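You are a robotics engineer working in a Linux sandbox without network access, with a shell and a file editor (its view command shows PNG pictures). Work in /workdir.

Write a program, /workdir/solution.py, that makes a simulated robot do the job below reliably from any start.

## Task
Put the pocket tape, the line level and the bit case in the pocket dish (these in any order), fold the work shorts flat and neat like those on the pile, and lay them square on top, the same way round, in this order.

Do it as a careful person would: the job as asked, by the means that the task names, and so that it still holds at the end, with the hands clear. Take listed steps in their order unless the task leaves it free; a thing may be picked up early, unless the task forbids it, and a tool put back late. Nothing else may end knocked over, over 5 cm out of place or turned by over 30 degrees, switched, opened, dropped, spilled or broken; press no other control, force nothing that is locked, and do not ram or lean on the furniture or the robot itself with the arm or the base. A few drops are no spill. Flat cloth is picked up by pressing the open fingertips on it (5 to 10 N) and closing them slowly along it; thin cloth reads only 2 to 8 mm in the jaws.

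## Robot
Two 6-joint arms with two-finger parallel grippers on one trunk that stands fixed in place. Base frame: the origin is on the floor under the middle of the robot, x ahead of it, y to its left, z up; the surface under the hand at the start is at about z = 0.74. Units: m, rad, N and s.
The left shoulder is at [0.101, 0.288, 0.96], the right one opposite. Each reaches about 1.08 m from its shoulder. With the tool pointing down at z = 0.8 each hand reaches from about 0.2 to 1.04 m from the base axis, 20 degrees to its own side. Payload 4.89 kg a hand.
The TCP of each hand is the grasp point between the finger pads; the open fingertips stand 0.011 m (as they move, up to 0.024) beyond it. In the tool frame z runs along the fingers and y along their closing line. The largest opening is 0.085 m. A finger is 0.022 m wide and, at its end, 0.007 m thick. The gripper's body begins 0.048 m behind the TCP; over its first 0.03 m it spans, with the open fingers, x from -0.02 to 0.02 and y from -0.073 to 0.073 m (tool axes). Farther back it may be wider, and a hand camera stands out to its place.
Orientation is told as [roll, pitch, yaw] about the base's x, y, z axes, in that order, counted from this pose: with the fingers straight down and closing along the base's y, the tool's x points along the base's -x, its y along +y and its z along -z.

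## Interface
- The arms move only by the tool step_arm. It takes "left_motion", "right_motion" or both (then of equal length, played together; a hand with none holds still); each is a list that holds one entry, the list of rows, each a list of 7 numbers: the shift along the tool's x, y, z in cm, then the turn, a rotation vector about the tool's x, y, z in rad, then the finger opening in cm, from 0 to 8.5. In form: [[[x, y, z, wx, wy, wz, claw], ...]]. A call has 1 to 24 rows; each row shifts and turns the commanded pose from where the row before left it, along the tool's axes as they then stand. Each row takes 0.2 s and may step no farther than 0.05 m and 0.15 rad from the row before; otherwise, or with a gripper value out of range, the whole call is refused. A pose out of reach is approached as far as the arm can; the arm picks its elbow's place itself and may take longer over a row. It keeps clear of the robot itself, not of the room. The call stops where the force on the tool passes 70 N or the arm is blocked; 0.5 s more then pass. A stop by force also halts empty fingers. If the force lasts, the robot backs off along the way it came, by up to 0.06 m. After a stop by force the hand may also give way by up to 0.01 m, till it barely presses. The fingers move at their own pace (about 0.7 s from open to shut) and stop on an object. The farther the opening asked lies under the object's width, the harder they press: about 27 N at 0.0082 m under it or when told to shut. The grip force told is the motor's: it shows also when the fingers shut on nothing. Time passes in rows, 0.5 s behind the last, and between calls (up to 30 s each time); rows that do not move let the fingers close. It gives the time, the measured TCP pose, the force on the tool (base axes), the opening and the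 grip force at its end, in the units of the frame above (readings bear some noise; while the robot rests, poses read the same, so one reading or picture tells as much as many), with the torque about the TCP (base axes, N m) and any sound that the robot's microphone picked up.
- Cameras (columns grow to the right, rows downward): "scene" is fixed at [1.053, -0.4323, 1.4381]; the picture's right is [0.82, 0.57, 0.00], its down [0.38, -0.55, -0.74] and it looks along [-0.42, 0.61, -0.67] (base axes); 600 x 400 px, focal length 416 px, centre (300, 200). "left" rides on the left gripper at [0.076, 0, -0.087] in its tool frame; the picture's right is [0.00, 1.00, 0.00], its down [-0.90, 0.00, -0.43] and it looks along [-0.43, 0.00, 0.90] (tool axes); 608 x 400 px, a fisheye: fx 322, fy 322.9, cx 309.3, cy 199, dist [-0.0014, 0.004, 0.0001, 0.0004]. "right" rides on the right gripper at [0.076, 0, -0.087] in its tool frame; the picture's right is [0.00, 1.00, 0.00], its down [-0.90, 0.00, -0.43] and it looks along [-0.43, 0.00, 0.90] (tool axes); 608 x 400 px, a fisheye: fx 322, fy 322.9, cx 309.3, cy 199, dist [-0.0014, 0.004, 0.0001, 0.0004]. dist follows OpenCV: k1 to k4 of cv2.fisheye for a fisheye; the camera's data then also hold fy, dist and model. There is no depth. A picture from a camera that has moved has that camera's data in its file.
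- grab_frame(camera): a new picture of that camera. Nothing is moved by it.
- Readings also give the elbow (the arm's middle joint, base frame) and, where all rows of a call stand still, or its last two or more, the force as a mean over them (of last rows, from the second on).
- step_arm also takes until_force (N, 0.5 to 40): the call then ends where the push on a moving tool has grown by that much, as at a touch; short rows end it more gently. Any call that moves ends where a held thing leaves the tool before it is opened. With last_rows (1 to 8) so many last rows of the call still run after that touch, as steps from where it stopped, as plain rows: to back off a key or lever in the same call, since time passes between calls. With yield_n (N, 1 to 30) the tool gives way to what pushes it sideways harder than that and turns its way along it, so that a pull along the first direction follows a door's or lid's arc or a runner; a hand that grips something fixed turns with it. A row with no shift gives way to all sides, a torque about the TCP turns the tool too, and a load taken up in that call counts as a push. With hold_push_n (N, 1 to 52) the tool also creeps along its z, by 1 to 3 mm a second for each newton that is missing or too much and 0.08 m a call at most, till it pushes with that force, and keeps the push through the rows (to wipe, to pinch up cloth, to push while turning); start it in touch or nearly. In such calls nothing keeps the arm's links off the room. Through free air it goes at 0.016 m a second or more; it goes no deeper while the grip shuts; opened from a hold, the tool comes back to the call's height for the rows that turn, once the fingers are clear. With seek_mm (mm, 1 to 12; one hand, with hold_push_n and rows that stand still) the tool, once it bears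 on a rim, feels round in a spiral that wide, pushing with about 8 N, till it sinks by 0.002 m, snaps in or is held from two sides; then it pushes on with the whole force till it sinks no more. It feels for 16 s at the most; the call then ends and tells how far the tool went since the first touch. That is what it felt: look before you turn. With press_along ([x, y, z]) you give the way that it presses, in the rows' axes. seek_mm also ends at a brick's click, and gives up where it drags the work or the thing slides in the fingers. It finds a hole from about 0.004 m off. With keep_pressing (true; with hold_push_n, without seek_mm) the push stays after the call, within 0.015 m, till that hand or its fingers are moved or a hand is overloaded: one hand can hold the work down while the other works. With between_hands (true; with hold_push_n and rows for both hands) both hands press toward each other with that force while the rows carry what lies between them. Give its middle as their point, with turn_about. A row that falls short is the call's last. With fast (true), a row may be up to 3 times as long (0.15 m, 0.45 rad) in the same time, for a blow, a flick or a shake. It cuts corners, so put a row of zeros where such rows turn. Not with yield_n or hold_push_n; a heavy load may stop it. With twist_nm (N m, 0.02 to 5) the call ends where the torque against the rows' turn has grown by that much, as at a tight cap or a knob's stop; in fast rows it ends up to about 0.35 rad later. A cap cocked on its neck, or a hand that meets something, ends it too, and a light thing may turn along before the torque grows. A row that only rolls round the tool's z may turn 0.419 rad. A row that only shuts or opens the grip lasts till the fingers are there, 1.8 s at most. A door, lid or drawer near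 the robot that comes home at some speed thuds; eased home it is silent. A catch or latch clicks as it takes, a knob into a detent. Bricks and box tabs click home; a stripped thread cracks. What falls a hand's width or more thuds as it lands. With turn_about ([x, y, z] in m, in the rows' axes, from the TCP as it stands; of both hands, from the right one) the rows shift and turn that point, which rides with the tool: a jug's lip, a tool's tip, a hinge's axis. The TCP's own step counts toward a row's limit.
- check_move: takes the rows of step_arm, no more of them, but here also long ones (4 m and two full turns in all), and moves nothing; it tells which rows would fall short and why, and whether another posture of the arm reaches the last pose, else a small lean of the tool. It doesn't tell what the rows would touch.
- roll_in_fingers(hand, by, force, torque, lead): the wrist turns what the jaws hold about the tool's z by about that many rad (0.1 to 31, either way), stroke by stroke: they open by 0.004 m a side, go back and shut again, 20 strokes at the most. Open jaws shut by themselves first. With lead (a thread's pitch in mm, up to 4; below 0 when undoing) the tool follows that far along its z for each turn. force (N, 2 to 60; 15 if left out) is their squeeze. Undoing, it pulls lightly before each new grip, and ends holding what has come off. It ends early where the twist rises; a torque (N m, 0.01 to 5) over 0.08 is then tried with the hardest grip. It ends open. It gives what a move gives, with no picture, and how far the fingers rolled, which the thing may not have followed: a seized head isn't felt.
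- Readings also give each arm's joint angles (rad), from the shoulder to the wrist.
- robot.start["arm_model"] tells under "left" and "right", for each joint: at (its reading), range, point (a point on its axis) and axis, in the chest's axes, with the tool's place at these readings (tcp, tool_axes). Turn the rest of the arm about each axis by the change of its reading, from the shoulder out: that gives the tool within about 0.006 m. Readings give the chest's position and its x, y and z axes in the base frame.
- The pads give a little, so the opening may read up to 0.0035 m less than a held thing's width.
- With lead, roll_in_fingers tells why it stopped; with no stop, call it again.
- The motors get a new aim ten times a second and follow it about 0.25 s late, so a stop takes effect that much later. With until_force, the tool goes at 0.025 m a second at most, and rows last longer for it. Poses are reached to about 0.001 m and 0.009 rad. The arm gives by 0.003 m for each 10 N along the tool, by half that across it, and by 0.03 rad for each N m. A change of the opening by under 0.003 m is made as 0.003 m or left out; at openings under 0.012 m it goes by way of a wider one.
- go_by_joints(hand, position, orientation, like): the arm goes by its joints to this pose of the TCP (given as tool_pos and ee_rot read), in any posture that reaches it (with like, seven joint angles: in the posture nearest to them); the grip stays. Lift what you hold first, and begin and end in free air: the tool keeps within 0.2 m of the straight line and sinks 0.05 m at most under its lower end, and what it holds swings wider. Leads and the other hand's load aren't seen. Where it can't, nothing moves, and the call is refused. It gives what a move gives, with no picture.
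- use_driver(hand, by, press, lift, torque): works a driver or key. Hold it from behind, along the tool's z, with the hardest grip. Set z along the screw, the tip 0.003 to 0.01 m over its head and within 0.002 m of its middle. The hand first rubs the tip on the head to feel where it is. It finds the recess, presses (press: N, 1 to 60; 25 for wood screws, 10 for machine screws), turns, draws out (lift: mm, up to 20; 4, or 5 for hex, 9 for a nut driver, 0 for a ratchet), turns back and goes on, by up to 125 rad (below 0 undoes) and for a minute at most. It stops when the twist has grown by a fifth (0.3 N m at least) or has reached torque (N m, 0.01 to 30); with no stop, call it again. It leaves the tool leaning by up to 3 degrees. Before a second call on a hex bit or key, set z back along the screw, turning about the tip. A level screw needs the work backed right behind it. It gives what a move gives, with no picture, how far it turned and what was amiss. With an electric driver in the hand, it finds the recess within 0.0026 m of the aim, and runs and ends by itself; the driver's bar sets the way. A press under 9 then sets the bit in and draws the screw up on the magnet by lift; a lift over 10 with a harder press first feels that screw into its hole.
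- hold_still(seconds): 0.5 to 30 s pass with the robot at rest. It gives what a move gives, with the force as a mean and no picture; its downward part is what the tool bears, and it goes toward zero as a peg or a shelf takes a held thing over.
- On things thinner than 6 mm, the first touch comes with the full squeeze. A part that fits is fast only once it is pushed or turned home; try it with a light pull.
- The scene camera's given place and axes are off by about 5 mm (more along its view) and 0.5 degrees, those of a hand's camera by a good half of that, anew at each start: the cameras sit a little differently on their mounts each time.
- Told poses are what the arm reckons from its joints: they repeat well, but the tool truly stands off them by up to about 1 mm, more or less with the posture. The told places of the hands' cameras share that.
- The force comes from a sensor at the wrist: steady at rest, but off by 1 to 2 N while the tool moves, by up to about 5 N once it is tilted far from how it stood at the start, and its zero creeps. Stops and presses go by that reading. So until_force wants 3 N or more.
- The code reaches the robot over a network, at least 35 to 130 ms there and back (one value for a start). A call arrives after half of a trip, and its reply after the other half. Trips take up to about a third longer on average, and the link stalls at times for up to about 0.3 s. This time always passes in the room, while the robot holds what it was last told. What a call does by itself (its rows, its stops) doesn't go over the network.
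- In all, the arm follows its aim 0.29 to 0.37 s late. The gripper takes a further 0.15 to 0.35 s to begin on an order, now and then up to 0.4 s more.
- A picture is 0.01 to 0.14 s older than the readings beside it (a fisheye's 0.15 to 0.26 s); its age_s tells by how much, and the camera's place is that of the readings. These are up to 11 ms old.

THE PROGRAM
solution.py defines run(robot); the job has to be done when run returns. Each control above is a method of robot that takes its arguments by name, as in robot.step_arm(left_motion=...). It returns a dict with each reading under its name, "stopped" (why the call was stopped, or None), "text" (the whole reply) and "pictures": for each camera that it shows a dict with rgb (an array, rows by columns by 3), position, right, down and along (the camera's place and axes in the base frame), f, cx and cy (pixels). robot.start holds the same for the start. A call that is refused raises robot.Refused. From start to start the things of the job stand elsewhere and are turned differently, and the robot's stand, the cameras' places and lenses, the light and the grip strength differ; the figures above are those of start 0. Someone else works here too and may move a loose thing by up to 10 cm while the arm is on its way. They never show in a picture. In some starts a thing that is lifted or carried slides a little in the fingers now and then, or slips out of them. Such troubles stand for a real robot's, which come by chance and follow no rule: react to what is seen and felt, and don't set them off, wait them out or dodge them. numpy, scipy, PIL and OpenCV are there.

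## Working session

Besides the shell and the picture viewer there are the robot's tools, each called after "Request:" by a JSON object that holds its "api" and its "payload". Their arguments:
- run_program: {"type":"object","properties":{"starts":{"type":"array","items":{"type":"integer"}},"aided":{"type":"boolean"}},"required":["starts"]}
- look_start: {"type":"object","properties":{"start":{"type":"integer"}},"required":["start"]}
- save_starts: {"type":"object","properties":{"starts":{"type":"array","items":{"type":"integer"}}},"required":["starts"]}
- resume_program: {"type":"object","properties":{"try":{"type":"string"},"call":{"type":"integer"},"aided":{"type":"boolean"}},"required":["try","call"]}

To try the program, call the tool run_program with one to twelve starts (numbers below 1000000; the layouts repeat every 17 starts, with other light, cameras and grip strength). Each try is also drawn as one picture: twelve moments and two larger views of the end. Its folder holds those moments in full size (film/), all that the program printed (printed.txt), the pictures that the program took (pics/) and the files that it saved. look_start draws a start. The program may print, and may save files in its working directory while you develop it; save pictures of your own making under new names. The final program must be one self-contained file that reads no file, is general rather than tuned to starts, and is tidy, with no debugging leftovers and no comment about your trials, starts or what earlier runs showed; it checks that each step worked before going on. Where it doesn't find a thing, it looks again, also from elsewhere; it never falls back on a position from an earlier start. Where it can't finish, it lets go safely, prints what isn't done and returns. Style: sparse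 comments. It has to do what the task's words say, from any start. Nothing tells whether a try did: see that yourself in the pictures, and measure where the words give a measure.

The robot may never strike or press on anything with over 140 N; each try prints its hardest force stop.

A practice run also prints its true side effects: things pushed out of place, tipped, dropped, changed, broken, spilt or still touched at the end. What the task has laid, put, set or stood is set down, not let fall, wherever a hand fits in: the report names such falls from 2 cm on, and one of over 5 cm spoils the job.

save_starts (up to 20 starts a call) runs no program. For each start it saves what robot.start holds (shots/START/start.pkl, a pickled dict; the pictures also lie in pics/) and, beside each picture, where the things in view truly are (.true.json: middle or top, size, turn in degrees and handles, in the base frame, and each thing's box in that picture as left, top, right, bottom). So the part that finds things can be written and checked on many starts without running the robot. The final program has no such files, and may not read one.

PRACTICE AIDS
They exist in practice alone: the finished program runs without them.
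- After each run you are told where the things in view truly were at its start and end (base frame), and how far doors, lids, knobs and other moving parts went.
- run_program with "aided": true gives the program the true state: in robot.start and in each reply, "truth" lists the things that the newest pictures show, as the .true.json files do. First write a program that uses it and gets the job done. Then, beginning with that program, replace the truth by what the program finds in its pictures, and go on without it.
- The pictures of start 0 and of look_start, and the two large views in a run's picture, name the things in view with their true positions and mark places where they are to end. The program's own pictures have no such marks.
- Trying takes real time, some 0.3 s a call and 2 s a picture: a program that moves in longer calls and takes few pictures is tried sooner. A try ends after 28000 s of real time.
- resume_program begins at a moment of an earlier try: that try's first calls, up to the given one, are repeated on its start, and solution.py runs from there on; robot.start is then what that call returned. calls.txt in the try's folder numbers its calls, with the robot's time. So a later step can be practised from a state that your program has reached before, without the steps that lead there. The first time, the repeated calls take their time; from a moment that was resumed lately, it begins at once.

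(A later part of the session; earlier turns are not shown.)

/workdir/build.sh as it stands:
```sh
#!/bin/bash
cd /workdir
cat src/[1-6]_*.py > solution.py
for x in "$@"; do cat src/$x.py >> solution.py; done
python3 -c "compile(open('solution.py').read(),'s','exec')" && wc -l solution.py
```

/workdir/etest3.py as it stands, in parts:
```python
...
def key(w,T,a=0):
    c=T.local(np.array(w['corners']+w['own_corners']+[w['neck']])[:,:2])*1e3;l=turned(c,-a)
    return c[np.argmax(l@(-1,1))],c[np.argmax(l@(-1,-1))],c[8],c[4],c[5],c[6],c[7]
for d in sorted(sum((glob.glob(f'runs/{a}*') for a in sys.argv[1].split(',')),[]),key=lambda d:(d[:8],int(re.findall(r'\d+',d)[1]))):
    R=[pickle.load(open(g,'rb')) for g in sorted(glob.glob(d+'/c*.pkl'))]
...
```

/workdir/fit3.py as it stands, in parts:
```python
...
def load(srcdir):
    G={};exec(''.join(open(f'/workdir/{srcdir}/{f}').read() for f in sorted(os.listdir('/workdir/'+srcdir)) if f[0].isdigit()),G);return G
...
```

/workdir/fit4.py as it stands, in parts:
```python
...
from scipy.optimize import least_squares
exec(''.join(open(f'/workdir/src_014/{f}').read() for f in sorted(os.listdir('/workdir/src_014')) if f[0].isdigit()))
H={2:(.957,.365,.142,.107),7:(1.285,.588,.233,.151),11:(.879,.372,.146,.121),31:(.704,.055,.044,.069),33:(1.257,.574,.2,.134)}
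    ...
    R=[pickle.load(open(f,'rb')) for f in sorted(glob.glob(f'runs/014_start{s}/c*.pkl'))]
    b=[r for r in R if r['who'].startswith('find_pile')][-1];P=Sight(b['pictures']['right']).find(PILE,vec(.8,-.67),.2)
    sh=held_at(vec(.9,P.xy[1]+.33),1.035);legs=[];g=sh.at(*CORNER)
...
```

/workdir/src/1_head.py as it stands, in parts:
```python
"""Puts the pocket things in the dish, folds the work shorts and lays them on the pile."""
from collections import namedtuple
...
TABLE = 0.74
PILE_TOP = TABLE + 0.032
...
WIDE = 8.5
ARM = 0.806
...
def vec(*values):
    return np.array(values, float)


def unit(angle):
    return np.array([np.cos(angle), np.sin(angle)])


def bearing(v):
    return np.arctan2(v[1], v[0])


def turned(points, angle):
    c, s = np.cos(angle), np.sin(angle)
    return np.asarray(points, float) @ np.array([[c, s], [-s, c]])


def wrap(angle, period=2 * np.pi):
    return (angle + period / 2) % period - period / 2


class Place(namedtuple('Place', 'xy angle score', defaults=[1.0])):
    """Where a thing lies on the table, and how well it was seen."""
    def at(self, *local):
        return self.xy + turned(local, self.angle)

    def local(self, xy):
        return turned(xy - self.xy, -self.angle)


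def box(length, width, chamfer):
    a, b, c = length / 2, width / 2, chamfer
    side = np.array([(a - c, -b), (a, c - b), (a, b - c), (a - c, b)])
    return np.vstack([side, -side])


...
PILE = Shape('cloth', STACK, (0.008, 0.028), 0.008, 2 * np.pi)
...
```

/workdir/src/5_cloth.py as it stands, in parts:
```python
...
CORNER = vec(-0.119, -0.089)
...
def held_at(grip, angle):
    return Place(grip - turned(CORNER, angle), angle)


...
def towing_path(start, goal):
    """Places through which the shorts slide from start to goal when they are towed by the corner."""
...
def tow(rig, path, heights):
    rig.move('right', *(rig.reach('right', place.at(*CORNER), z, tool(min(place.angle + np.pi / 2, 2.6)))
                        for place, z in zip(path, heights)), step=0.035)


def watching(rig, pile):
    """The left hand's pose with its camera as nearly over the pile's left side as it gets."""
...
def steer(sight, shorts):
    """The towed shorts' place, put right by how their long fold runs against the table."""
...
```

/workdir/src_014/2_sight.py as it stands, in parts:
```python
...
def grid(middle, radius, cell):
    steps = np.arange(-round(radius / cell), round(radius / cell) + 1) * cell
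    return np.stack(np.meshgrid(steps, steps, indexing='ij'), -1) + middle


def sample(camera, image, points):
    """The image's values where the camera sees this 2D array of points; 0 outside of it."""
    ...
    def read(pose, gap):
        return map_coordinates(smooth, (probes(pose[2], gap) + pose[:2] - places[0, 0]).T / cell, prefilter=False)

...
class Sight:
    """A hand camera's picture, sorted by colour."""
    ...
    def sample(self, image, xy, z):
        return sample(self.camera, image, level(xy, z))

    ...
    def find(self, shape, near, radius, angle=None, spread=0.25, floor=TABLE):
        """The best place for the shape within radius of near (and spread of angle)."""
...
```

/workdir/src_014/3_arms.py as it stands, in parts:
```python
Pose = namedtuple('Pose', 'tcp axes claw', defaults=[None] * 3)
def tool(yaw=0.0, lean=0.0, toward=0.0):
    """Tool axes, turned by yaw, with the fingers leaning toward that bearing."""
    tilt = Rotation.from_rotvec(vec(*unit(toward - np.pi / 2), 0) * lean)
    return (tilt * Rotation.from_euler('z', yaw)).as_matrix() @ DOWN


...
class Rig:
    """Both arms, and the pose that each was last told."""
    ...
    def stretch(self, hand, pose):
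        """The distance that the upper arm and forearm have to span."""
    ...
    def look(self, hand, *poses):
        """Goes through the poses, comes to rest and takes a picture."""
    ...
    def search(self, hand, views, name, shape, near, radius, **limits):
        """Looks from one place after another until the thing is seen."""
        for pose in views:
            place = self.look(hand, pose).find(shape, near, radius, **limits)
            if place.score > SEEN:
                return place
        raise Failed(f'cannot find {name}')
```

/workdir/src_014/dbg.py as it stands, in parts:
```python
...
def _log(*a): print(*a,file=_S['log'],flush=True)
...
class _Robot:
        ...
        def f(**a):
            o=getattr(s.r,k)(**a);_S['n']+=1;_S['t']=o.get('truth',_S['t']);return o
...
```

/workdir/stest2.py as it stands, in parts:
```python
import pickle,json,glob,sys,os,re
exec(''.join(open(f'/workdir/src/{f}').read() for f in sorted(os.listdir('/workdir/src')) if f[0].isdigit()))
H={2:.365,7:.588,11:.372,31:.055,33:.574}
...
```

View /workdir/v/a.png

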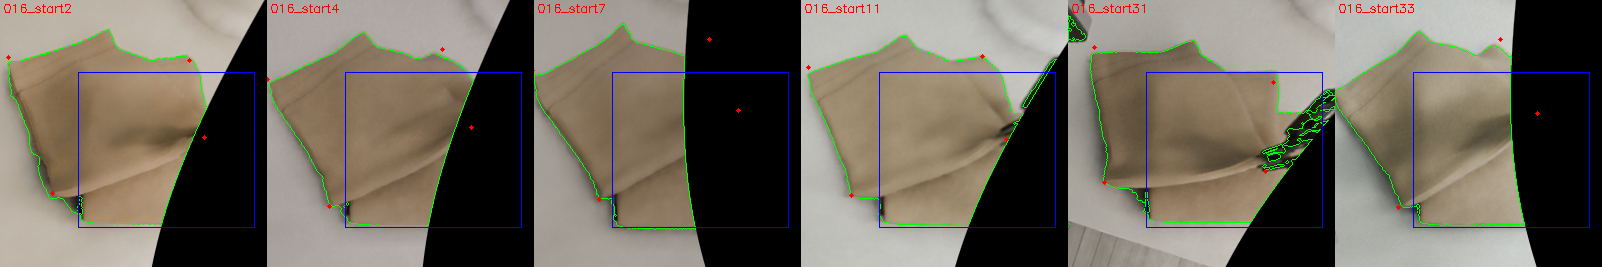

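View /workdir/v/b.png

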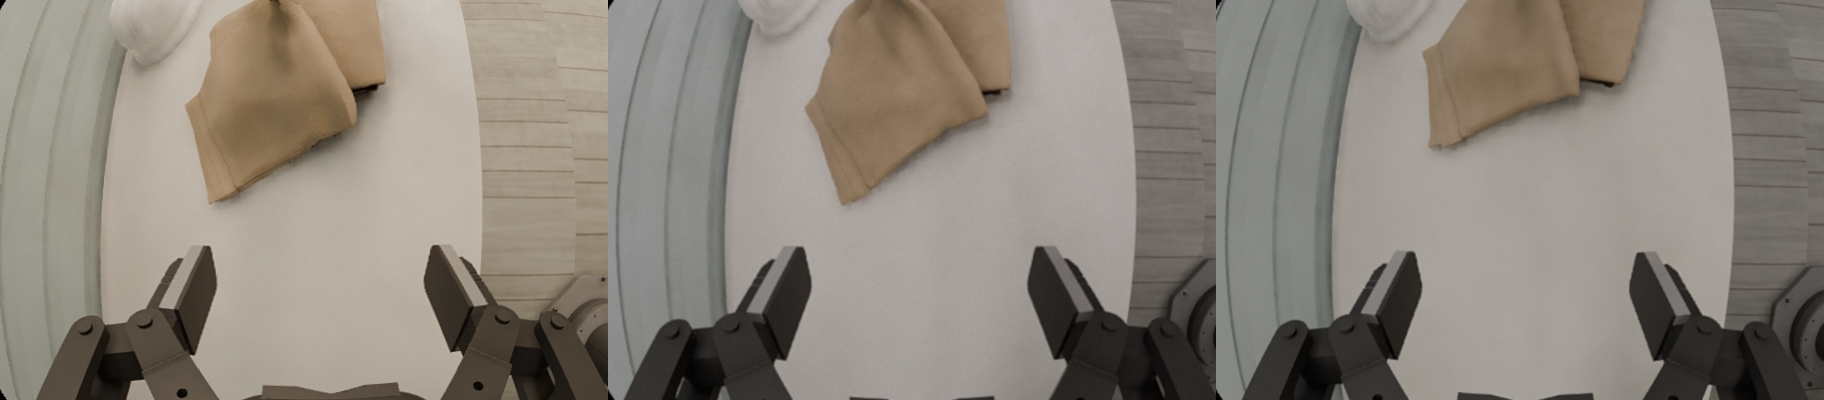

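```bash
cd /workdir && cat > fit5.py <<'E'
import pickle,json,glob,sys,os,re,io,contextlib
from scipy.optimize import least_squares
exec(''.join(open(f'/workdir/src/{f}').read() for f in sorted(os.listdir('/workdir/src')) if f[0].isdigit()))
def sim(way,a,off,L):
    w=way[0]+unit(a+off)*L
    for p,q in zip(way,way[1:]):
        for t in np.linspace(0,1,11)[1:]:
            g=p+(q-p)*t;w=g+(w-g)/np.linalg.norm(w-g)*L
    return bearing(w-g)-off
W=lambda r:[t for t in r['truth'] if t['name']=='work shorts'][0]
D=[]
for d in sorted(glob.glob('runs/016*'),key=lambda d:int(re.findall(r'\d+',d)[1])):
    R=[pickle.load(open(f,'rb')) for f in sorted(glob.glob(d+'/c*.pkl'))]
    b=[r for r in R if r['who'].startswith('find_pile')][-1];P=Sight(b['pictures']['right']).find(PILE,vec(.8,-.67),.2)
    r=[r for r in R if r['who'].startswith('lay_on')][0]
    sh=held_at(vec(.9,P.xy[1]+.33),1.005);p1=towing_path(sh,P)[:-4]
    with contextlib.redirect_stdout(io.StringIO()): st=steer(Sight(r['pictures']['left']),p1[-1])
    p2=towing_path(st,P)
    way=[P.local(p.at(*CORNER)) for p in [st]+p2]
    nk=P.local(vec(*W(r)['neck'][:2]));e=P.local(vec(*W(R[-1])['neck'][:2]));c0=P.local(vec(*W(r)['centre'][:2]));c1=P.local(vec(*W(R[-1])['centre'][:2]))
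    a0=bearing(nk-way[0])-.763;a1=bearing(e-way[-1])-.763
    print(d[5:],'read %.3f neck-heading %.3f r %.3f -> %.3f r %.3f  model %.3f err %.3f'%(st.angle-P.angle,a0,np.linalg.norm(nk-way[0]),a1,np.linalg.norm(e-way[-1]),sim(way,a0,.845,.18),a1-sim(way,a0,.845,.18)),
      'cen %.3f %.3f'%(bearing(c0-way[0]),bearing(c1-way[-1])),(np.array(way)*1e3).round().astype(int).tolist())
E
python3 fit5.py; python3 fit4.py
```

```text
016_start2 read 0.318 neck-heading 0.306 r 0.349 -> -0.066 r 0.356  model -0.005 err -0.061 cen 1.147 0.793 [[-2, -22], [-37, -38], [-69, -52], [-96, -69], [-119, -89]]
016_start4 read 0.501 neck-heading 0.475 r 0.342 -> -0.002 r 0.354  model -0.009 err 0.007 cen 1.298 0.835 [[16, -24], [-16, -46], [-50, -64], [-84, -78], [-119, -89]]
016_start7 read 0.548 neck-heading 0.484 r 0.342 -> -0.120 r 0.354  model -0.029 err -0.091 cen 1.307 0.710 [[34, -20], [-4, -37], [-41, -48], [-72, -60], [-97, -73], [-119, -89]]
016_start11 read 0.337 neck-heading 0.355 r 0.344 -> 0.035 r 0.355  model 0.011 err 0.024 cen 1.168 0.872 [[-3, -22], [-33, -40], [-64, -57], [-92, -73], [-119, -89]]
016_start31 read 0.110 neck-heading 0.102 r 0.346 -> 0.027 r 0.356  model -0.001 err 0.028 cen 0.926 0.855 [[-40, -10], [-50, -37], [-65, -60], [-89, -78], [-119, -89]]
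016_start33 read 0.557 neck-heading 0.578 r 0.339 -> 0.028 r 0.351  model 0.013 err 0.015 cen 1.389 0.855 [[31, -21], [-3, -39], [-36, -53], [-67, -65], [-94, -77], [-119, -89]]
2 [[[-20, -1], [-42, -25], [-66, -47], [-92, -66]], [[-92, -66], [-101, -72], [-110, -78], [-119, -84]]]
7 [[[1, -2], [-23, -29], [-51, -52], [-83, -71]], [[-83, -71], [-95, -76], [-107, -80], [-119, -84]]]
11 [[[-21, -1], [-43, -25], [-67, -46], [-92, -66]], [[-92, -66], [-101, -72], [-110, -78], [-119, -84]]]
31 [[[-59, -11], [-80, -35], [-99, -59]], [[-99, -59], [-106, -67], [-113, -76], [-119, -84]]]
33 [[[0, -2], [-25, -29], [-53, -52], [-85, -70]], [[-85, -70], [-96, -75], [-107, -80], [-119, -84]]]
[0.807 0.152]
[[ 0.005  0.018 -0.021]
 [ 0.047  0.019 -0.047]
 [-0.023  0.008 -0.038]
 [-0.011  0.01  -0.007]
 [ 0.038  0.038 -0.032]]
from pause1 [0.812 0.181] [ 0.007 -0.011  0.003 -0.005  0.006]
from pause2 [0.66 0.23] [ 0.005  0.002 -0.004 -0.    -0.003]
```

```bash
cd /workdir && cat src/dev.py; for s in 2 4 7 11 31 33; do grep -n "look left fold_across" runs/016_start$s/log.txt; grep "find PILE" runs/016_start$s/log.txt | tail -1;  grep "release l" runs/016_start$s/log.txt | tail -1; done; sed -n 76,84p runs/016_start7/calls.txt | cut -c1-150
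```

```text
def _main(robot):
    rig=Rig(robot)
    for h in HANDS: rig.aim[h]=rig.aim[h]._replace(claw=0)
    shorts=Place(vec(.6195,-.1935),0.001)
    l,r=rig.tips('left'),rig.tips('right');print(l,r)
    angle, along = 0.003, 0.45
    shorts=Place(vec(l[0]-.04,-.1935),angle)
    hem, waist, half = shorts.at(0.04, 0), shorts.at(along, 0), (along - 0.04) / 2
    sideways = tool(angle, 0.6, angle - np.pi / 2)
    forward = rig.lean_to('right', waist, TABLE + 0.004, angle, angle)
    laid, middle = -1.3, (hem + waist) / 2
    way = unit(laid + np.pi / 2)
    end = vec(0.865, middle[1] + 0.05)
    start, hung = end - 0.4 * way, middle - (0.14, 0)
    low = {'left': tool(-angle) @ DOWN @ sideways, 'right': tool(-angle) @ DOWN @ forward}
    rising, high = {**low, 'right': tool(0, 0.3)}, {'left': tool(), 'right': tool(0, 0.3)}
    st=[(middle - (0.04, 0), TABLE + 0.09, angle, low),(middle - (0.08, 0), TABLE + 0.19, angle / 2 - 0.25, rising),(hung, TABLE + 0.3, -0.6, rising)]+ [(hung + (start - hung) * t, TABLE + 0.32, -0.6 + (laid + 0.6) * t, high) for t in (0.33, 0.66, 1)]
    for s in st:
        try: carry_ridge(rig,half,[s])
        except Failed as e: print(e)
        R=rig.reading
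        print(R['time_s'],[(R[h+'_force'],R[h+'_opening'],R[h+'_gripper_force']) for h in HANDS],np.linalg.norm(vec(*R['left_tool_pos'])-R['right_tool_pos']).round(3))
        robot.grab_frame(camera='scene')
        if rig.opening('left')<.001 or rig.opening('right')<.001: break
112:80 look left fold_across<stack_shorts
    find PILE [ 0.8382 -0.7157] 0.095 1.0
78 170.8 release l[0.7, -0.279, 0.849] F0.5 op30.4 
112:80 look left fold_across<stack_shorts
    find PILE [ 0.8674 -0.6695] 0.03 1.0
78 153.5 release l[0.7, -0.234, 0.848] F0.0 op29.9 
112:80 look left fold_across<stack_shorts
    find PILE [ 0.8052 -0.7204] -0.298 1.0
78 172.9 release l[0.7, -0.285, 0.85] F-0.1 op29.9 
127:91 look left fold_across<stack_shorts
    find PILE [ 0.8554 -0.688 ] 0.166 1.0
89 191.7 release l[0.701, -0.253, 0.847] F-1.1 op30.4 
126:89 look left fold_across<stack_shorts
    find PILE [ 0.7927 -0.7333] 0.321 1.0
87 182.4 release l[0.699, -0.296, 0.847] F-0.6 op29.6 
112:81 look left fold_across<stack_shorts
    find PILE [ 0.805  -0.5979] -0.267 1.0
79 163.6 release l[0.699, -0.161, 0.848] F-0.5 op30.0 
76 167.0 s step_arm
77 170.2 s step_arm
78 172.9 s step_arm
79 175.9 s step_arm
80 176.1 s grab_frame
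81 180.5 s step_arm
82 184.1 s step_arm
83 184.2 s grab_frame
84 186.5 s step_arm
```

```bash
cd /workdir && cat > src/dev.py <<'E'


_PILES={174.0:(.8382,-.7157,.095),156.6:(.8674,-.6695,.03),176.1:(.8052,-.7204,-.298),194.9:(.8554,-.688,.166),185.6:(.7927,-.7333,.321),166.8:(.805,-.5979,-.267)}
def _setup(robot):
    rig=Rig(robot);rig.aim['right']=rig.aim['right']._replace(claw=0)
    x,y,a=_PILES[min(_PILES,key=lambda t:abs(t-robot.start['time_s']))]
    pile=Place(vec(x,y),a);_log('pile',x,y,a)
    return rig,pile,held_at(vec(.9,y+.33),1.005)
def _main(robot):
    rig,pile,shorts=_setup(robot)
    path=[shorts]+towing_path(shorts,pile)[:-4]
    tow(rig,path[:-3],[TABLE+.065]*30)
    rig.look('left',watching(rig,pile))
    for p in path[-3:]:
        tow(rig,[p],[TABLE+.065]);s=rig.look('left')
    path=towing_path(steer(s,path[-1]),pile)
    for p,z in zip(path,[TABLE + 0.065] * (len(path) - 2) + [PILE_TOP + 0.028, PILE_TOP + 0.021]):
        tow(rig,[p],[z]);s=rig.look('left')
E
grep -h "grab_frame" runs/016_start{2,4,7}/calls.txt | grep "^80 "; grep "^91 " runs/016_start11/calls.txt; grep "^89 " runs/016_start31/calls.txt; grep "^81 " runs/016_start33/calls.txt; ./build.sh dbg dev
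```

```text
80 173.9 s grab_frame
80 156.4 s grab_frame
80 176.1 s grab_frame
91 194.6 s grab_frame
89 185.5 s grab_frame
81 166.2 s grab_frame
802 solution.py
```

Request:
{"api": "resume_program", "payload": {"try": "016_start7", "call": 80, "aided": true}}

```text
start 7: the program ran to its end; ended at 194 s after 19 calls; force stops 0; side effects: ws shorts is still touched; picture: runs/017_start7/film.png
truly, at the start (base frame, m): pocket tape middle [0.685, 0.25, 0.752], turned 74.0 degrees; dish top [0.893, 0.253, 0.744], turned -65.0 degrees; line level middle [0.724, 0.326, 0.749], turned -10.0 degrees; bit case middle [0.62, 0.162, 0.749], turned 69.0 degrees; work shorts middle [0.858, -0.19, 0.743], its own corners (two of the hem, then the upper outer ends) [[0.62, 0.127, 0.746], [0.62, -0.507, 0.746], [1.1, -0.388, 0.747], [1.099, 0.005, 0.75]], the middle of its top edge [1.1, -0.19, 0.742], 100% lying open; pocket dish middle [0.893, 0.253, 0.755], turned -65.0 degrees
truly, at the end (base frame, m): pocket tape middle [0.855, 0.233, 0.756], turned 115.0 degrees; dish top [0.893, 0.253, 0.744], turned -65.0 degrees; line level middle [0.897, 0.252, 0.753], turned -65.0 degrees; bit case middle [0.934, 0.273, 0.753], turned 25.0 degrees; work shorts middle [0.793, -0.71, 0.782], its own corners (two of the hem, then the upper outer ends) [[0.779, -0.899, 0.774], [0.773, -0.892, 0.763], [0.916, -0.819, 0.796], [0.929, -0.806, 0.775]], the middle of its top edge [0.993, -0.647, 0.789], 31% lying open; folded shorts middle [0.8, -0.723, 0.764], turned -107.0 degrees; folded shorts middle [0.805, -0.729, 0.748], turned -109.0 degrees
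steer -0.033 0.134 0.0
```

Request:
{"api": "resume_program", "payload": {"try": "016_start2", "call": 80, "aided": true}}

```text
start 2: the program ran to its end; ended at 189 s after 17 calls; force stops 0; side effects: ws shorts is still touched; picture: runs/018_start2/film.png
truly, at the start (base frame, m): pocket tape middle [0.727, 0.221, 0.752], turned -175.0 degrees; dish top [0.964, 0.249, 0.744], turned -121.0 degrees; line level middle [0.748, 0.31, 0.749], turned -113.0 degrees; bit case middle [0.657, 0.338, 0.749], turned -178.0 degrees; work shorts middle [0.858, -0.19, 0.743], its own corners (two of the hem, then the upper outer ends) [[0.62, 0.127, 0.747], [0.62, -0.507, 0.746], [1.1, -0.388, 0.747], [1.099, 0.005, 0.751]], the middle of its top edge [1.1, -0.19, 0.742], 100% lying open
truly, at the end (base frame, m): pocket tape middle [0.926, 0.272, 0.756], turned 150.0 degrees; dish top [0.964, 0.249, 0.744], turned -121.0 degrees; line level middle [0.963, 0.252, 0.753], turned -121.0 degrees; bit case middle [1.003, 0.224, 0.753], turned 149.0 degrees; work shorts middle [0.819, -0.698, 0.782], its own corners (two of the hem, then the upper outer ends) [[0.883, -0.873, 0.778], [0.876, -0.865, 0.773], [0.979, -0.753, 0.791], [0.982, -0.731, 0.775]], the middle of its top edge [0.973, -0.557, 0.789], 31% lying open; folded shorts middle [0.839, -0.717, 0.764], turned -85.0 degrees; folded shorts middle [0.846, -0.722, 0.748], turned -87.0 degrees
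steer 0.0 0.148 0.001
```

Request:
{"api": "resume_program", "payload": {"try": "016_start33", "call": 81, "aided": true}}

```text
start 33: the program ran to its end; ended at 182 s after 17 calls; force stops 0; side effects: ws shorts is still touched; picture: runs/019_start33/film.png
truly, at the start (base frame, m): pocket tape middle [0.769, 0.348, 0.752], turned -106.0 degrees; dish top [0.917, 0.314, 0.744], turned -102.0 degrees; line level middle [0.727, 0.458, 0.749], turned 155.0 degrees; bit case middle [0.641, 0.368, 0.749], turned -15.0 degrees; work shorts middle [0.858, -0.09, 0.743], its own corners (two of the hem, then the upper outer ends) [[0.62, 0.227, 0.747], [0.62, -0.407, 0.746], [1.1, -0.288, 0.747], [1.099, 0.105, 0.751]], the middle of its top edge [1.1, -0.09, 0.742], 100% lying open; pocket dish middle [0.917, 0.314, 0.755], turned -102.0 degrees
truly, at the end (base frame, m): pocket tape middle [0.876, 0.322, 0.756], turned -101.0 degrees; dish top [0.917, 0.314, 0.744], turned -102.0 degrees; line level middle [0.917, 0.312, 0.753], turned 78.0 degrees; bit case middle [0.962, 0.301, 0.753], turned -12.0 degrees; work shorts middle [0.788, -0.57, 0.782], its own corners (two of the hem, then the upper outer ends) [[0.806, -0.762, 0.782], [0.794, -0.756, 0.773], [0.923, -0.663, 0.792], [0.922, -0.652, 0.776]], the middle of its top edge [0.969, -0.474, 0.787], 31% lying open; folded shorts middle [0.805, -0.599, 0.764], turned -105.0 degrees; folded shorts middle [0.81, -0.606, 0.748], turned -107.0 degrees
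steer 0.0 0.142 0.0005
```

```bash
cd /workdir; cat > ttest.py <<'E'
"per-look truth during a resumed tow"
import pickle,json,glob,sys,os,re
exec(''.join(open(f'/workdir/src/{f}').read() for f in sorted(os.listdir('/workdir/src')) if f[0].isdigit()))
W=lambda r:[t for t in r['truth'] if t['name']=='work shorts'][0]
f=lambda q:str(tuple(int(round(v)) for v in q)).replace(' ','')
rows=[]
for d in sum((sorted(glob.glob(f'runs/{a}*')) for a in sys.argv[1].split(',')),[]):
    x,y,a=map(float,re.search(r'pile (.*)',open(d+'/log.txt').read())[1].split());P=Place(vec(x,y),a)
    R=[pickle.load(open(g,'rb')) for g in sorted(glob.glob(d+'/c*.pkl'))];ims=[];print(d);w=None
    for r in R:
        if 'left' not in r['pictures']: continue
        tcp,axes,_=r['aim']['right'];g=P.local((tcp+axes[:,2]*.024)[:2]);t=W(r)
        nk=P.local(vec(*t['neck'][:2]));h=bearing(nk-g)-.763;c=P.local(np.array(t['corners'])[:,:2]);NL=c[np.argmax(turned(c,-h)@(-1,1))];hem=P.local(vec(*t['own_corners'][0][:2]))
        if w is None: w=g+unit(h+.845)*.18
        else:
            for u in np.linspace(0,1,11): q=g0+(g-g0)*u;w=q+(w-q)/np.linalg.norm(w-q)*.18
        g0=g
        print('  grip',f(g*1e3),'neck',f(nk*1e3),t['neck'][2],'h %.3f model %.3f'%(h,bearing(w-g)-.845),'NL',f(NL*1e3),'%.3f'%(bearing(NL-g)-1.61),'hem',f(hem*1e3),t['own_corners'][0][2],'%.3f'%(bearing(hem-g)+.41))
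        s=Sight(r['pictures']['left']);G=grid((0.03,0.08),.24,.002)[::-1,::-1]
        im=np.ascontiguousarray(s.sample(s.camera['rgb'],P.xy+turned(G,P.angle),.775).astype(np.uint8)[:,:,::-1])
        px=lambda q:tuple(int(round(v)) for v in((G[0,0]-q)/.002)[::-1])
        cv2.polylines(im,[np.array([px(q) for q in box(.278,.317,0)])],True,(255,0,0),1)
        for q in (nk,NL,hem,g): cv2.circle(im,px(q),2,(0,0,255),-1)
        ims.append(im)
    ims=ims[-7:]
    rows.append(np.hstack(ims+[ims[0]*0]*(7-len(ims))))
cv2.imwrite('v/a.png',np.vstack(rows))
E
python3 ttest.py 017,018,019
```

```text
runs/017_start7
  grip (89,80) neck (39,416) 0.754 h 0.953 model 0.953 NL (-113,198) 1.002 hem (235,146) 0.746 0.834
  grip (77,45) neck (76,386) 0.754 h 0.812 model 0.858 NL (-106,191) 0.859 hem (229,100) 0.746 0.760
  grip (59,11) neck (112,348) 0.754 h 0.653 model 0.745 NL (-98,187) 0.692 hem (218,43) 0.744 0.612
  grip (34,-20) neck (138,304) 0.753 h 0.500 model 0.616 NL (-94,181) 0.530 hem (195,-13) 0.742 0.456
  grip (-3,-37) neck (162,261) 0.753 h 0.301 model 0.433 NL (-90,185) 0.331 hem (156,-65) 0.751 0.240
  grip (-39,-50) neck (172,221) 0.752 h 0.147 model 0.276 NL (-90,184) 0.178 hem (120,-105) 0.769 0.077
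  grip (-70,-62) neck (174,182) 0.757 h 0.024 model 0.158 NL (-93,176) 0.059 hem (83,-135) 0.777 -0.038
  grip (-96,-75) neck (171,152) 0.779 h -0.057 model 0.081 NL (-101,165) -0.016 hem (53,-158) 0.778 -0.103
  grip (-119,-89) neck (158,125) 0.789 h -0.104 model 0.030 NL (-113,151) -0.066 hem (27,-178) 0.774 -0.138
runs/018_start2
  grip (60,55) neck (137,394) 0.754 h 0.585 model 0.585 NL (-80,250) 0.583 hem (212,84) 0.746 0.597
  grip (44,28) neck (148,358) 0.754 h 0.501 model 0.521 NL (-79,235) 0.495 hem (198,44) 0.748 0.516
  grip (24,2) neck (157,322) 0.754 h 0.413 model 0.448 NL (-81,219) 0.408 hem (176,1) 0.746 0.405
  grip (0,-22) neck (162,286) 0.753 h 0.325 model 0.368 NL (-83,206) 0.312 hem (160,-39) 0.767 0.307
  grip (-37,-37) neck (174,241) 0.752 h 0.159 model 0.218 NL (-79,203) 0.136 hem (119,-81) 0.779 0.135
  grip (-70,-51) neck (175,200) 0.749 h 0.036 model 0.105 NL (-85,195) 0.023 hem (80,-112) 0.779 0.022
  grip (-97,-68) neck (165,171) 0.782 h -0.022 model 0.045 NL (-111,165) 0.022 hem (50,-139) 0.779 -0.038
  grip (-119,-89) neck (149,145) 0.789 h -0.045 model 0.024 NL (-127,145) -0.005 hem (30,-161) 0.778 -0.040
runs/019_start33
  grip (86,76) neck (23,413) 0.748 h 0.994 model 0.994 NL (-122,210) 0.960 hem (230,153) 0.747 0.900
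  grip (74,42) neck (53,383) 0.749 h 0.871 model 0.890 NL (-116,200) 0.838 hem (224,108) 0.747 0.824
  grip (56,9) neck (82,349) 0.749 h 0.731 model 0.770 NL (-111,193) 0.699 hem (214,59) 0.744 0.717
  grip (31,-21) neck (103,312) 0.749 h 0.594 model 0.636 NL (-107,187) 0.546 hem (194,5) 0.742 0.570
  grip (-10,-43) neck (127,269) 0.749 h 0.394 model 0.437 NL (-103,188) 0.343 hem (160,-53) 0.76 0.353
  grip (-50,-60) neck (135,227) 0.745 h 0.233 model 0.266 NL (-111,179) 0.210 hem (119,-99) 0.772 0.182
  grip (-86,-75) neck (135,194) 0.763 h 0.121 model 0.137 NL (-119,170) 0.095 hem (80,-131) 0.781 0.086
  grip (-119,-89) neck (125,163) 0.787 h 0.037 model 0.039 NL (-130,158) 0.007 hem (44,-158) 0.782 0.010
```

View /workdir/v/a.png

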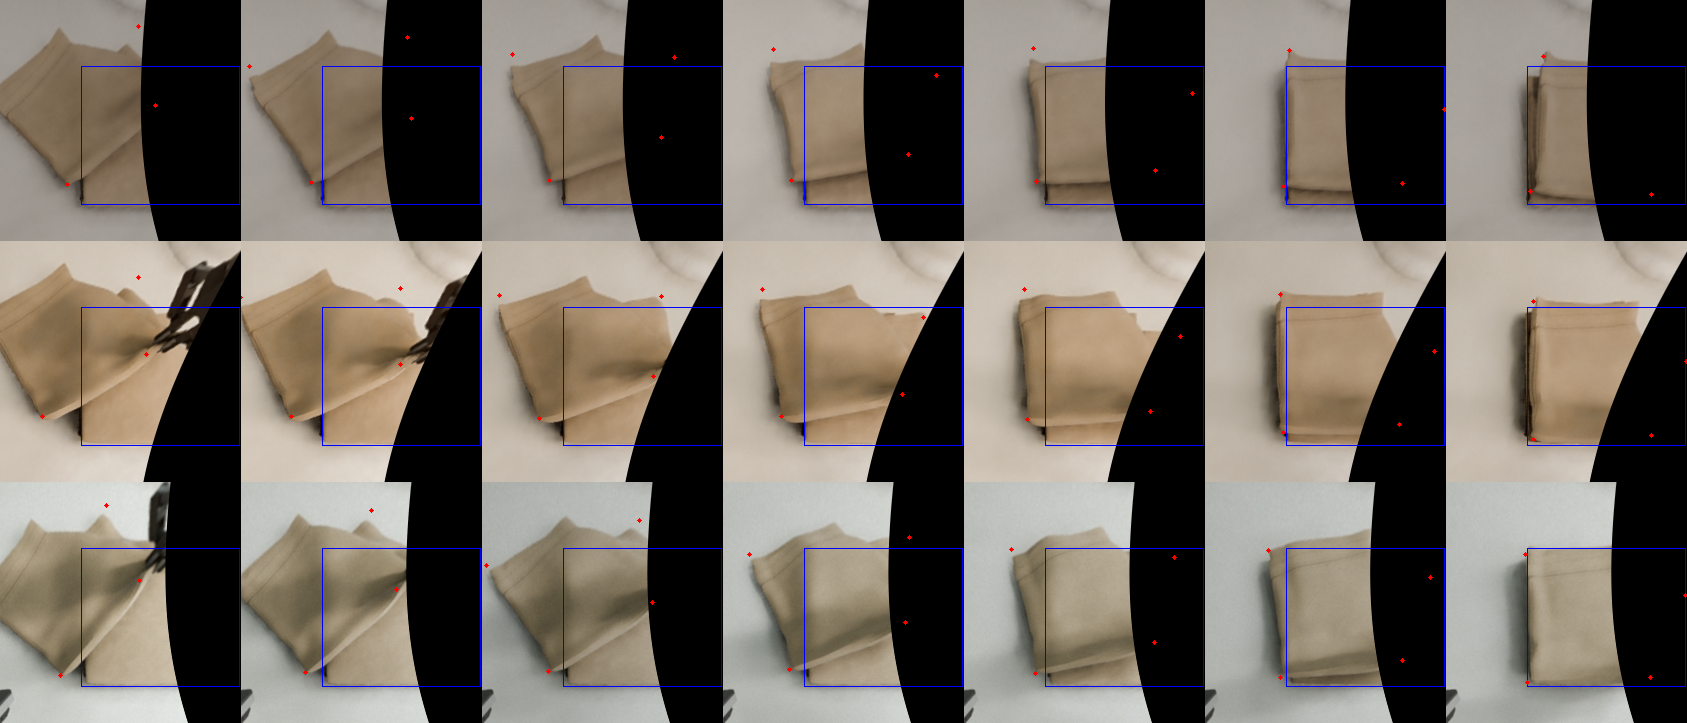

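```bash
cd /workdir && cat > ntest.py <<'E'
"neck measure against truth"
import pickle,json,glob,sys,os,re
exec(''.join(open(f'/workdir/src/{f}').read() for f in sorted(os.listdir('/workdir/src')) if f[0].isdigit()))
W=lambda r:[t for t in r['truth'] if t['name']=='work shorts'][0]
def neck(sight,near,angle):
    xy=near+turned(grid((0,0),.06,.001),angle)
    sat=sight.sample(sight.saturation*~sight.hidden,xy,TABLE+.016)
    cloth=sat>.6*np.percentile(sat,92)
    cloth=cv2.morphologyEx(cloth.astype(np.uint8),cv2.MORPH_OPEN,np.ones((3,3)))>0
    p=xy[cloth];d=p@unit(angle+np.pi/4)
    return p[d>d.max()-.004].mean(0),sight.sample(sight.hidden,xy,TABLE+.016).mean()
ims=[]
for d in sum((sorted(glob.glob(f'runs/{a}*')) for a in sys.argv[1].split(',')),[]):
    R=[pickle.load(open(g,'rb')) for g in sorted(glob.glob(d+'/c*.pkl'))];o=[]
    for r in R:
        if 'left' not in r['pictures'] or not r['who'].startswith(('_main','lay_on')): continue
        tcp,axes,_=r['aim']['right'];g=(tcp+axes[:,2]*.024)[:2];t=W(r);nk=vec(*t['neck'][:2]);h=bearing(nk-g)-.763
        s=Sight(r['pictures']['left']);m,hid=neck(s,g+.348*unit(h+.763+.05),h+.05)
        o.append('%+.3f/%.3f(z%.0f,%.0f%%)'%(bearing(m-g)-.763-h,np.linalg.norm(m-g),(t['neck'][2]-TABLE)*1e3,hid*100))
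        if len(o)==1: ims.append(r['pictures']['left']['rgb'][:,:,::-1])
    print(d[5:],*o)
cv2.imwrite('v/b.png',np.hstack(ims[:3]))
E
python3 ntest.py 017,018,019,016,014
```

```text
017_start7 +0.011/0.336(z14,0%) +0.013/0.336(z14,0%) +0.015/0.335(z14,0%) +0.020/0.334(z13,0%) +0.025/0.334(z13,0%) +0.024/0.334(z12,0%) +0.011/0.337(z17,0%) -0.043/0.354(z39,0%) -0.068/0.359(z49,0%)
018_start2 -0.058/0.391(z14,0%) +0.011/0.414(z14,0%) +0.054/0.430(z14,0%) +0.054/0.430(z13,0%) +0.017/0.343(z12,0%) +0.018/0.343(z9,0%) -0.058/0.359(z42,0%) -0.044/0.356(z49,0%)
019_start33 -0.002/0.335(z8,0%) -0.002/0.334(z9,0%) -0.000/0.333(z9,0%) -0.004/0.334(z9,0%) -0.006/0.333(z9,0%) -0.007/0.333(z5,0%) -0.038/0.348(z23,0%) -0.081/0.360(z47,0%)
016_start11 +0.012/0.338(z4,0%)
016_start2 +0.055/0.431(z13,0%)
016_start31 +0.016/0.341(z5,0%)
016_start33 -0.006/0.334(z9,0%)
016_start4 +0.003/0.336(z7,0%)
016_start7 +0.013/0.336(z13,0%)
014_start11 +0.003/0.339(z11,0%) +0.009/0.337(z6,0%) -0.039/0.351(z31,0%)
014_start2 +0.016/0.341(z14,0%) +0.009/0.342(z11,0%) -0.018/0.354(z27,0%)
014_start31 +0.017/0.341(z5,0%) -0.006/0.347(z14,0%) -0.061/0.358(z42,0%)
014_start33 -0.001/0.332(z6,0%) -0.004/0.329(z2,0%) -0.047/0.350(z30,0%)
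014_start4
014_start7 +0.012/0.332(z12,0%) +0.024/0.333(z6,0%) -0.028/0.347(z31,0%)
```

View /workdir/v/b.png

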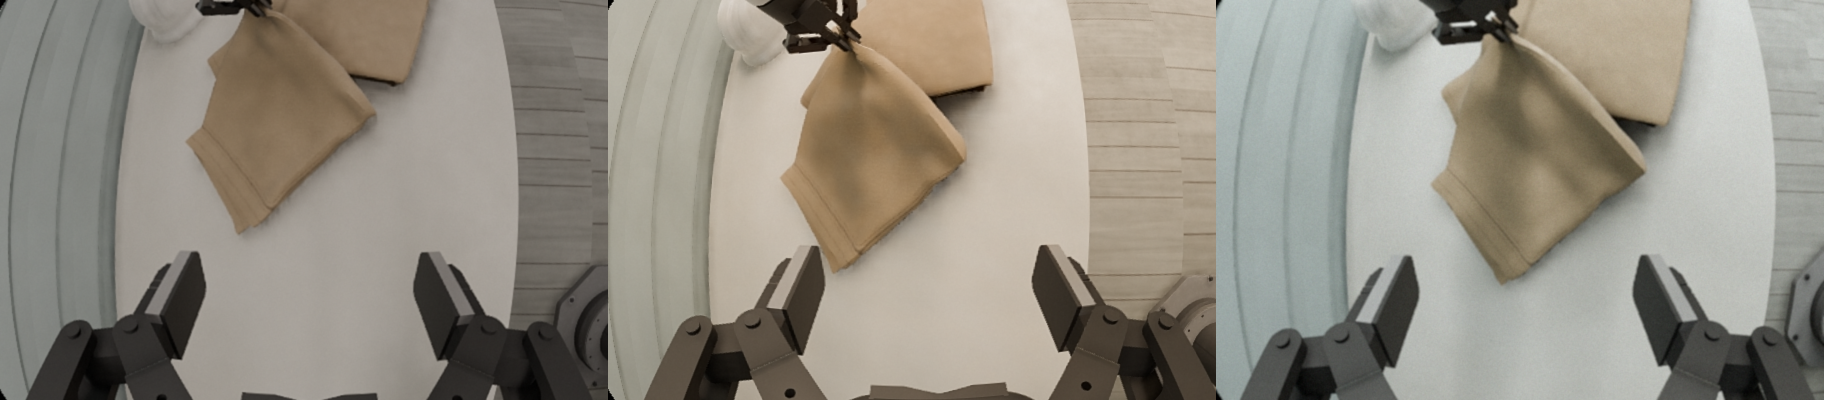

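```bash
cd /workdir && cat > fit6.py <<'E'
import pickle,json,glob,sys,os,re
from scipy.optimize import least_squares
exec(''.join(open(f'/workdir/src/{f}').read() for f in sorted(os.listdir('/workdir/src')) if f[0].isdigit()))
W=lambda r:[t for t in r['truth'] if t['name']=='work shorts'][0]
def step(g0,g1,h,off,L):
    w=g0+unit(h+off)*L
    for u in np.linspace(0,1,11): q=g0+(g1-g0)*u;w=q+(w-q)/np.linalg.norm(w-q)*L
    return bearing(w-g1)-off
D=[]
for d in sum((sorted(glob.glob(f'runs/{a}*')) for a in sys.argv[1].split(',')),[]):
    x,y,a=map(float,re.search(r'pile (.*)',open(d+'/log.txt').read())[1].split());P=Place(vec(x,y),a);S=[]
    for r in [pickle.load(open(g,'rb')) for g in sorted(glob.glob(d+'/c*.pkl'))]:
        tcp,axes,_=r['aim']['right'];g=P.local((tcp+axes[:,2]*.024)[:2]);S.append((g,bearing(P.local(vec(*W(r)['neck'][:2]))-g)-.763))
    res=lambda x,S=S:np.array([step(a[0],b[0],a[1],*x)-b[1] for a,b in zip(S,S[1:])])
    o=least_squares(res,[.85,.16]);print(d,o.x.round(3),o.fun.round(3));D.append(res)
o=least_squares(lambda x:np.concatenate([r((x[k+1],x[0])) for k,r in enumerate(D)]),[.16]+[.85]*len(D));print(o.x.round(3),o.fun.round(3))
E
python3 fit6.py 017,018,019
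python3 - <<'E'
import pickle,glob,os,json
exec(''.join(open(f'/workdir/src/{f}').read() for f in sorted(os.listdir('/workdir/src')) if f[0].isdigit()))
class R: pass
rig=Rig.__new__(Rig);rig.shoulder={'left':vec(.06,.42,.96),'right':vec(.06,-.42,.96)}
CASES={1:(.755,-.673,-1),4:(.86,-.70,3),6:(.798,-.65,7),7:(.805,-.72,-17),8:(.77,-.62,12),10:(.87,-.69,5),2:(.80,-.72,12),16:(.86,-.62,-15),11:(.88,-.72,-17),9:(.75,-.73,18),33:(.805,-.598,-15),5:(.75,-.6,18)}
def watch(pile,sp,lean,yaw,z):
    spot=pile.at(*sp);outward=bearing(spot-rig.shoulder['left'][:2]);axes=tool(yaw,lean,outward)
    for back in np.arange(0,.6,.01):
        p=Pose(vec(*spot-back*unit(outward),z)-axes@(.076,0,-.087),axes,WIDE)
        if rig.stretch('left',p)<ARM-.005: return p
def uv(p,q):
    c=p.tcp+p.axes@(.076,0,-.087);r=p.axes.T@(q-c);x,y,z=r[1],r@(-.9,0,-.43),r@(-.43,0,.9);t=np.arctan2(np.hypot(x,y),z)/np.hypot(x,y)
    return 309+322*t*x,199+322*t*y,np.linalg.norm((q-c)[:2])/(c[2]-q[2])
for sp,lean,yaw,z in [((-.1,.21),.65,1.5,1.15),((0,.3),.5,1.5,1.15),((0,.35),.5,1.0,1.15),((0.05,.35),.5,.5,1.15),((0.05,.35),.5,0,1.15),((0.05,.35),.4,0,1.15),((0.05,.35),.4,-.5,1.15),((0.05,.35),.6,0,1.15),((0.05,.35),.3,0,1.15)]:
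    o=[]
    for x,y,a in CASES.values():
        pile=Place(vec(x,y),np.radians(a));p=watch(pile,sp,lean,yaw,z)
        path=towing_path(held_at(vec(.9,y+.33),1.005),pile)
        o+=[uv(p,vec(*q.at(.13,.15),.755)) for q in path[-8:-2]]
    o=np.array(o);print(sp,lean,yaw,o.min(0).round(2),o.max(0).round(2))
E
```

```text
runs/017_start7 [1.041 0.175] [ 0.012  0.018  0.004  0.002 -0.016 -0.006 -0.006 -0.014]
runs/018_start2 [0.902 0.163] [ 0.005  0.002 -0.003  0.    -0.    -0.005  0.001]
runs/019_start33 [0.876 0.18 ] [ 0.014  0.018  0.006  0.002 -0.008 -0.016 -0.017]
[0.172 1.027 0.928 0.839] [ 0.012  0.019  0.004  0.    -0.017 -0.006 -0.006 -0.013  0.005  0.002
 -0.003  0.004  0.001 -0.007 -0.002  0.015  0.019  0.006 -0.    -0.009
 -0.015 -0.015]
(-0.1, 0.21) 0.65 1.5 [172.1   97.13   0.57] [298.89 346.96   0.99]
(0, 0.3) 0.5 1.5 [203.59   0.23   0.38] [319.47 234.79   1.  ]
(0, 0.35) 0.5 1.0 [200.63  16.59   0.42] [348.13 219.11   1.11]
(0.05, 0.35) 0.5 0.5 [180.39  45.72   0.51] [375.98 176.98   1.2 ]
(0.05, 0.35) 0.5 0 [197.93  78.71   0.58] [399.44 167.63   1.28]
(0.05, 0.35) 0.4 0 [175.41 108.98   0.63] [365.97 190.81   1.33]
(0.05, 0.35) 0.4 -0.5 [237.99 115.47   0.65] [404.84 219.88   1.38]
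(0.05, 0.35) 0.6 0 [219.52  44.27   0.53] [434.4  147.84   1.25]
(0.05, 0.35) 0.3 0 [153.62 144.18   0.65] [338.88 215.24   1.38]
```

```bash
cd /workdir && cat > csim.py <<'E'
import os
exec(''.join(open(f'/workdir/src/{f}').read() for f in sorted(os.listdir('/workdir/src')) if f[0].isdigit()))
def step(g0,g1,h,off,L=.172):
    w=g0+unit(h+off)*L
    for u in np.linspace(0,1,11): q=g0+(g1-g0)*u;w=q+(w-q)/np.linalg.norm(w-q)*L
    return bearing(w-g1)-off
def tp(start,goal,drift,K=3):
    trail=.175*unit(.85+drift);pivot=CORNER+trail
    way=goal.at(*pivot)-start.at(*pivot);length=np.linalg.norm(way);count=max(2,round(length/.028));t=(np.arange(count)+.5)/count
    hd=lambda b,t:start.angle+wrap(goal.angle-start.angle)*t+b*np.sin(np.pi*t)
    st=lambda b:-unit(hd(b,t)+bearing(trail)).T
    b=min(np.linspace(-K,K,401)*length,key=lambda b:abs(wrap(bearing(st(b).sum(0))-bearing(way))))
    track=start.at(*pivot)+np.cumsum(st(b),0)*length/np.linalg.norm(st(b).sum(0))
    return [Place(xy-turned(pivot,a),a) for xy,a in zip(track,hd(b,t+.5/count))]
rng=np.random.default_rng(0)
K4=np.array([(-.13,.156),(.137,.156),(-.139,-.135),(.04,-.158)])
def one(a,base,slope,gain,K,first,leak):
    pile=Place(vec(.81,-.7),a);path=tp(held_at(vec(.9,-.37),1.005),pile,0,K);s=path[-first-1];g=s.at(*CORNER);h=s.angle+rng.normal(0,.04);drift=0;k=0
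    while True:
        m=h+rng.normal(0,.006)
        if k: drift=drift*leak-gain*(m-s.angle)
        k+=1;path=tp(held_at(g,m),pile,drift,K)
        for s in (path if len(path)<=2 else path[:1]):
            g1=s.at(*CORNER);rem=np.linalg.norm(g1-pile.at(*CORNER));h=step(g,g1,h,base+slope*(rem-.12));g=g1
        if len(path)<=2: break
    e=held_at(g,h);return np.abs(pile.local(e.xy+turned(K4,e.angle))-K4).max(),h-a,k
for gain,leak in((0,1),(1,1),(2,1),(3,1),(2,.8),(3,.7),(4,.6)):
  for K in (3,6):
    for first in (7,):
        o=np.array([[one(a,b,sl,gain,K,first,leak) for a in(-.3,0,.3) for _ in range(4)] for b,sl in((1.03,.6),(.93,0),(.84,.7),(.8,0),(1.1,0))])
        print(gain,leak,K,first,'max dev mm',(o[...,0].max(1)*1e3).round(),'heading',o[...,1].mean(1).round(3),o[...,2].max())
E
python3 csim.py
```

```text
0 1 3 7 max dev mm [13.  9.  8.  6. 24.] heading [-0.042 -0.028  0.025  0.018 -0.085] 7.0
0 1 6 7 max dev mm [13.  9.  8.  6. 25.] heading [-0.043 -0.027  0.025  0.017 -0.087] 7.0
1 1 3 7 max dev mm [ 5.  4.  9.  4. 13.] heading [-0.011 -0.011  0.026  0.008 -0.042] 7.0
1 1 6 7 max dev mm [ 6.  5. 10.  3. 14.] heading [-0.012 -0.013  0.028  0.007 -0.043] 7.0
2 1 3 7 max dev mm [4. 4. 8. 3. 8.] heading [ 0.009 -0.006  0.026  0.003 -0.019] 7.0
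2 1 6 7 max dev mm [3. 4. 9. 3. 6.] heading [ 0.005 -0.003  0.025  0.004 -0.018] 7.0
3 1 3 7 max dev mm [ 6.  3. 12.  4.  4.] heading [ 0.013 -0.003  0.022 -0.    -0.008] 7.0
3 1 6 7 max dev mm [4. 3. 7. 4. 6.] heading [ 0.008 -0.003  0.018  0.005 -0.009] 7.0
2 0.8 3 7 max dev mm [ 4.  6.  8.  4. 12.] heading [-0.008 -0.015  0.024  0.007 -0.038] 7.0
2 0.8 6 7 max dev mm [ 4.  4.  7.  4. 11.] heading [-0.011 -0.01   0.023  0.007 -0.035] 7.0
3 0.7 3 7 max dev mm [ 5.  6.  8.  4. 12.] heading [-0.004 -0.012  0.018  0.007 -0.034] 7.0
3 0.7 6 7 max dev mm [ 6.  5.  7.  4. 12.] heading [-0.011 -0.007  0.017  0.004 -0.035] 7.0
4 0.6 3 7 max dev mm [ 4.  8.  8.  4. 11.] heading [-0.005 -0.013  0.017  0.004 -0.034] 7.0
4 0.6 6 7 max dev mm [ 4.  6. 10.  4. 13.] heading [-0.008 -0.011  0.017  0.002 -0.03 ] 7.0
```

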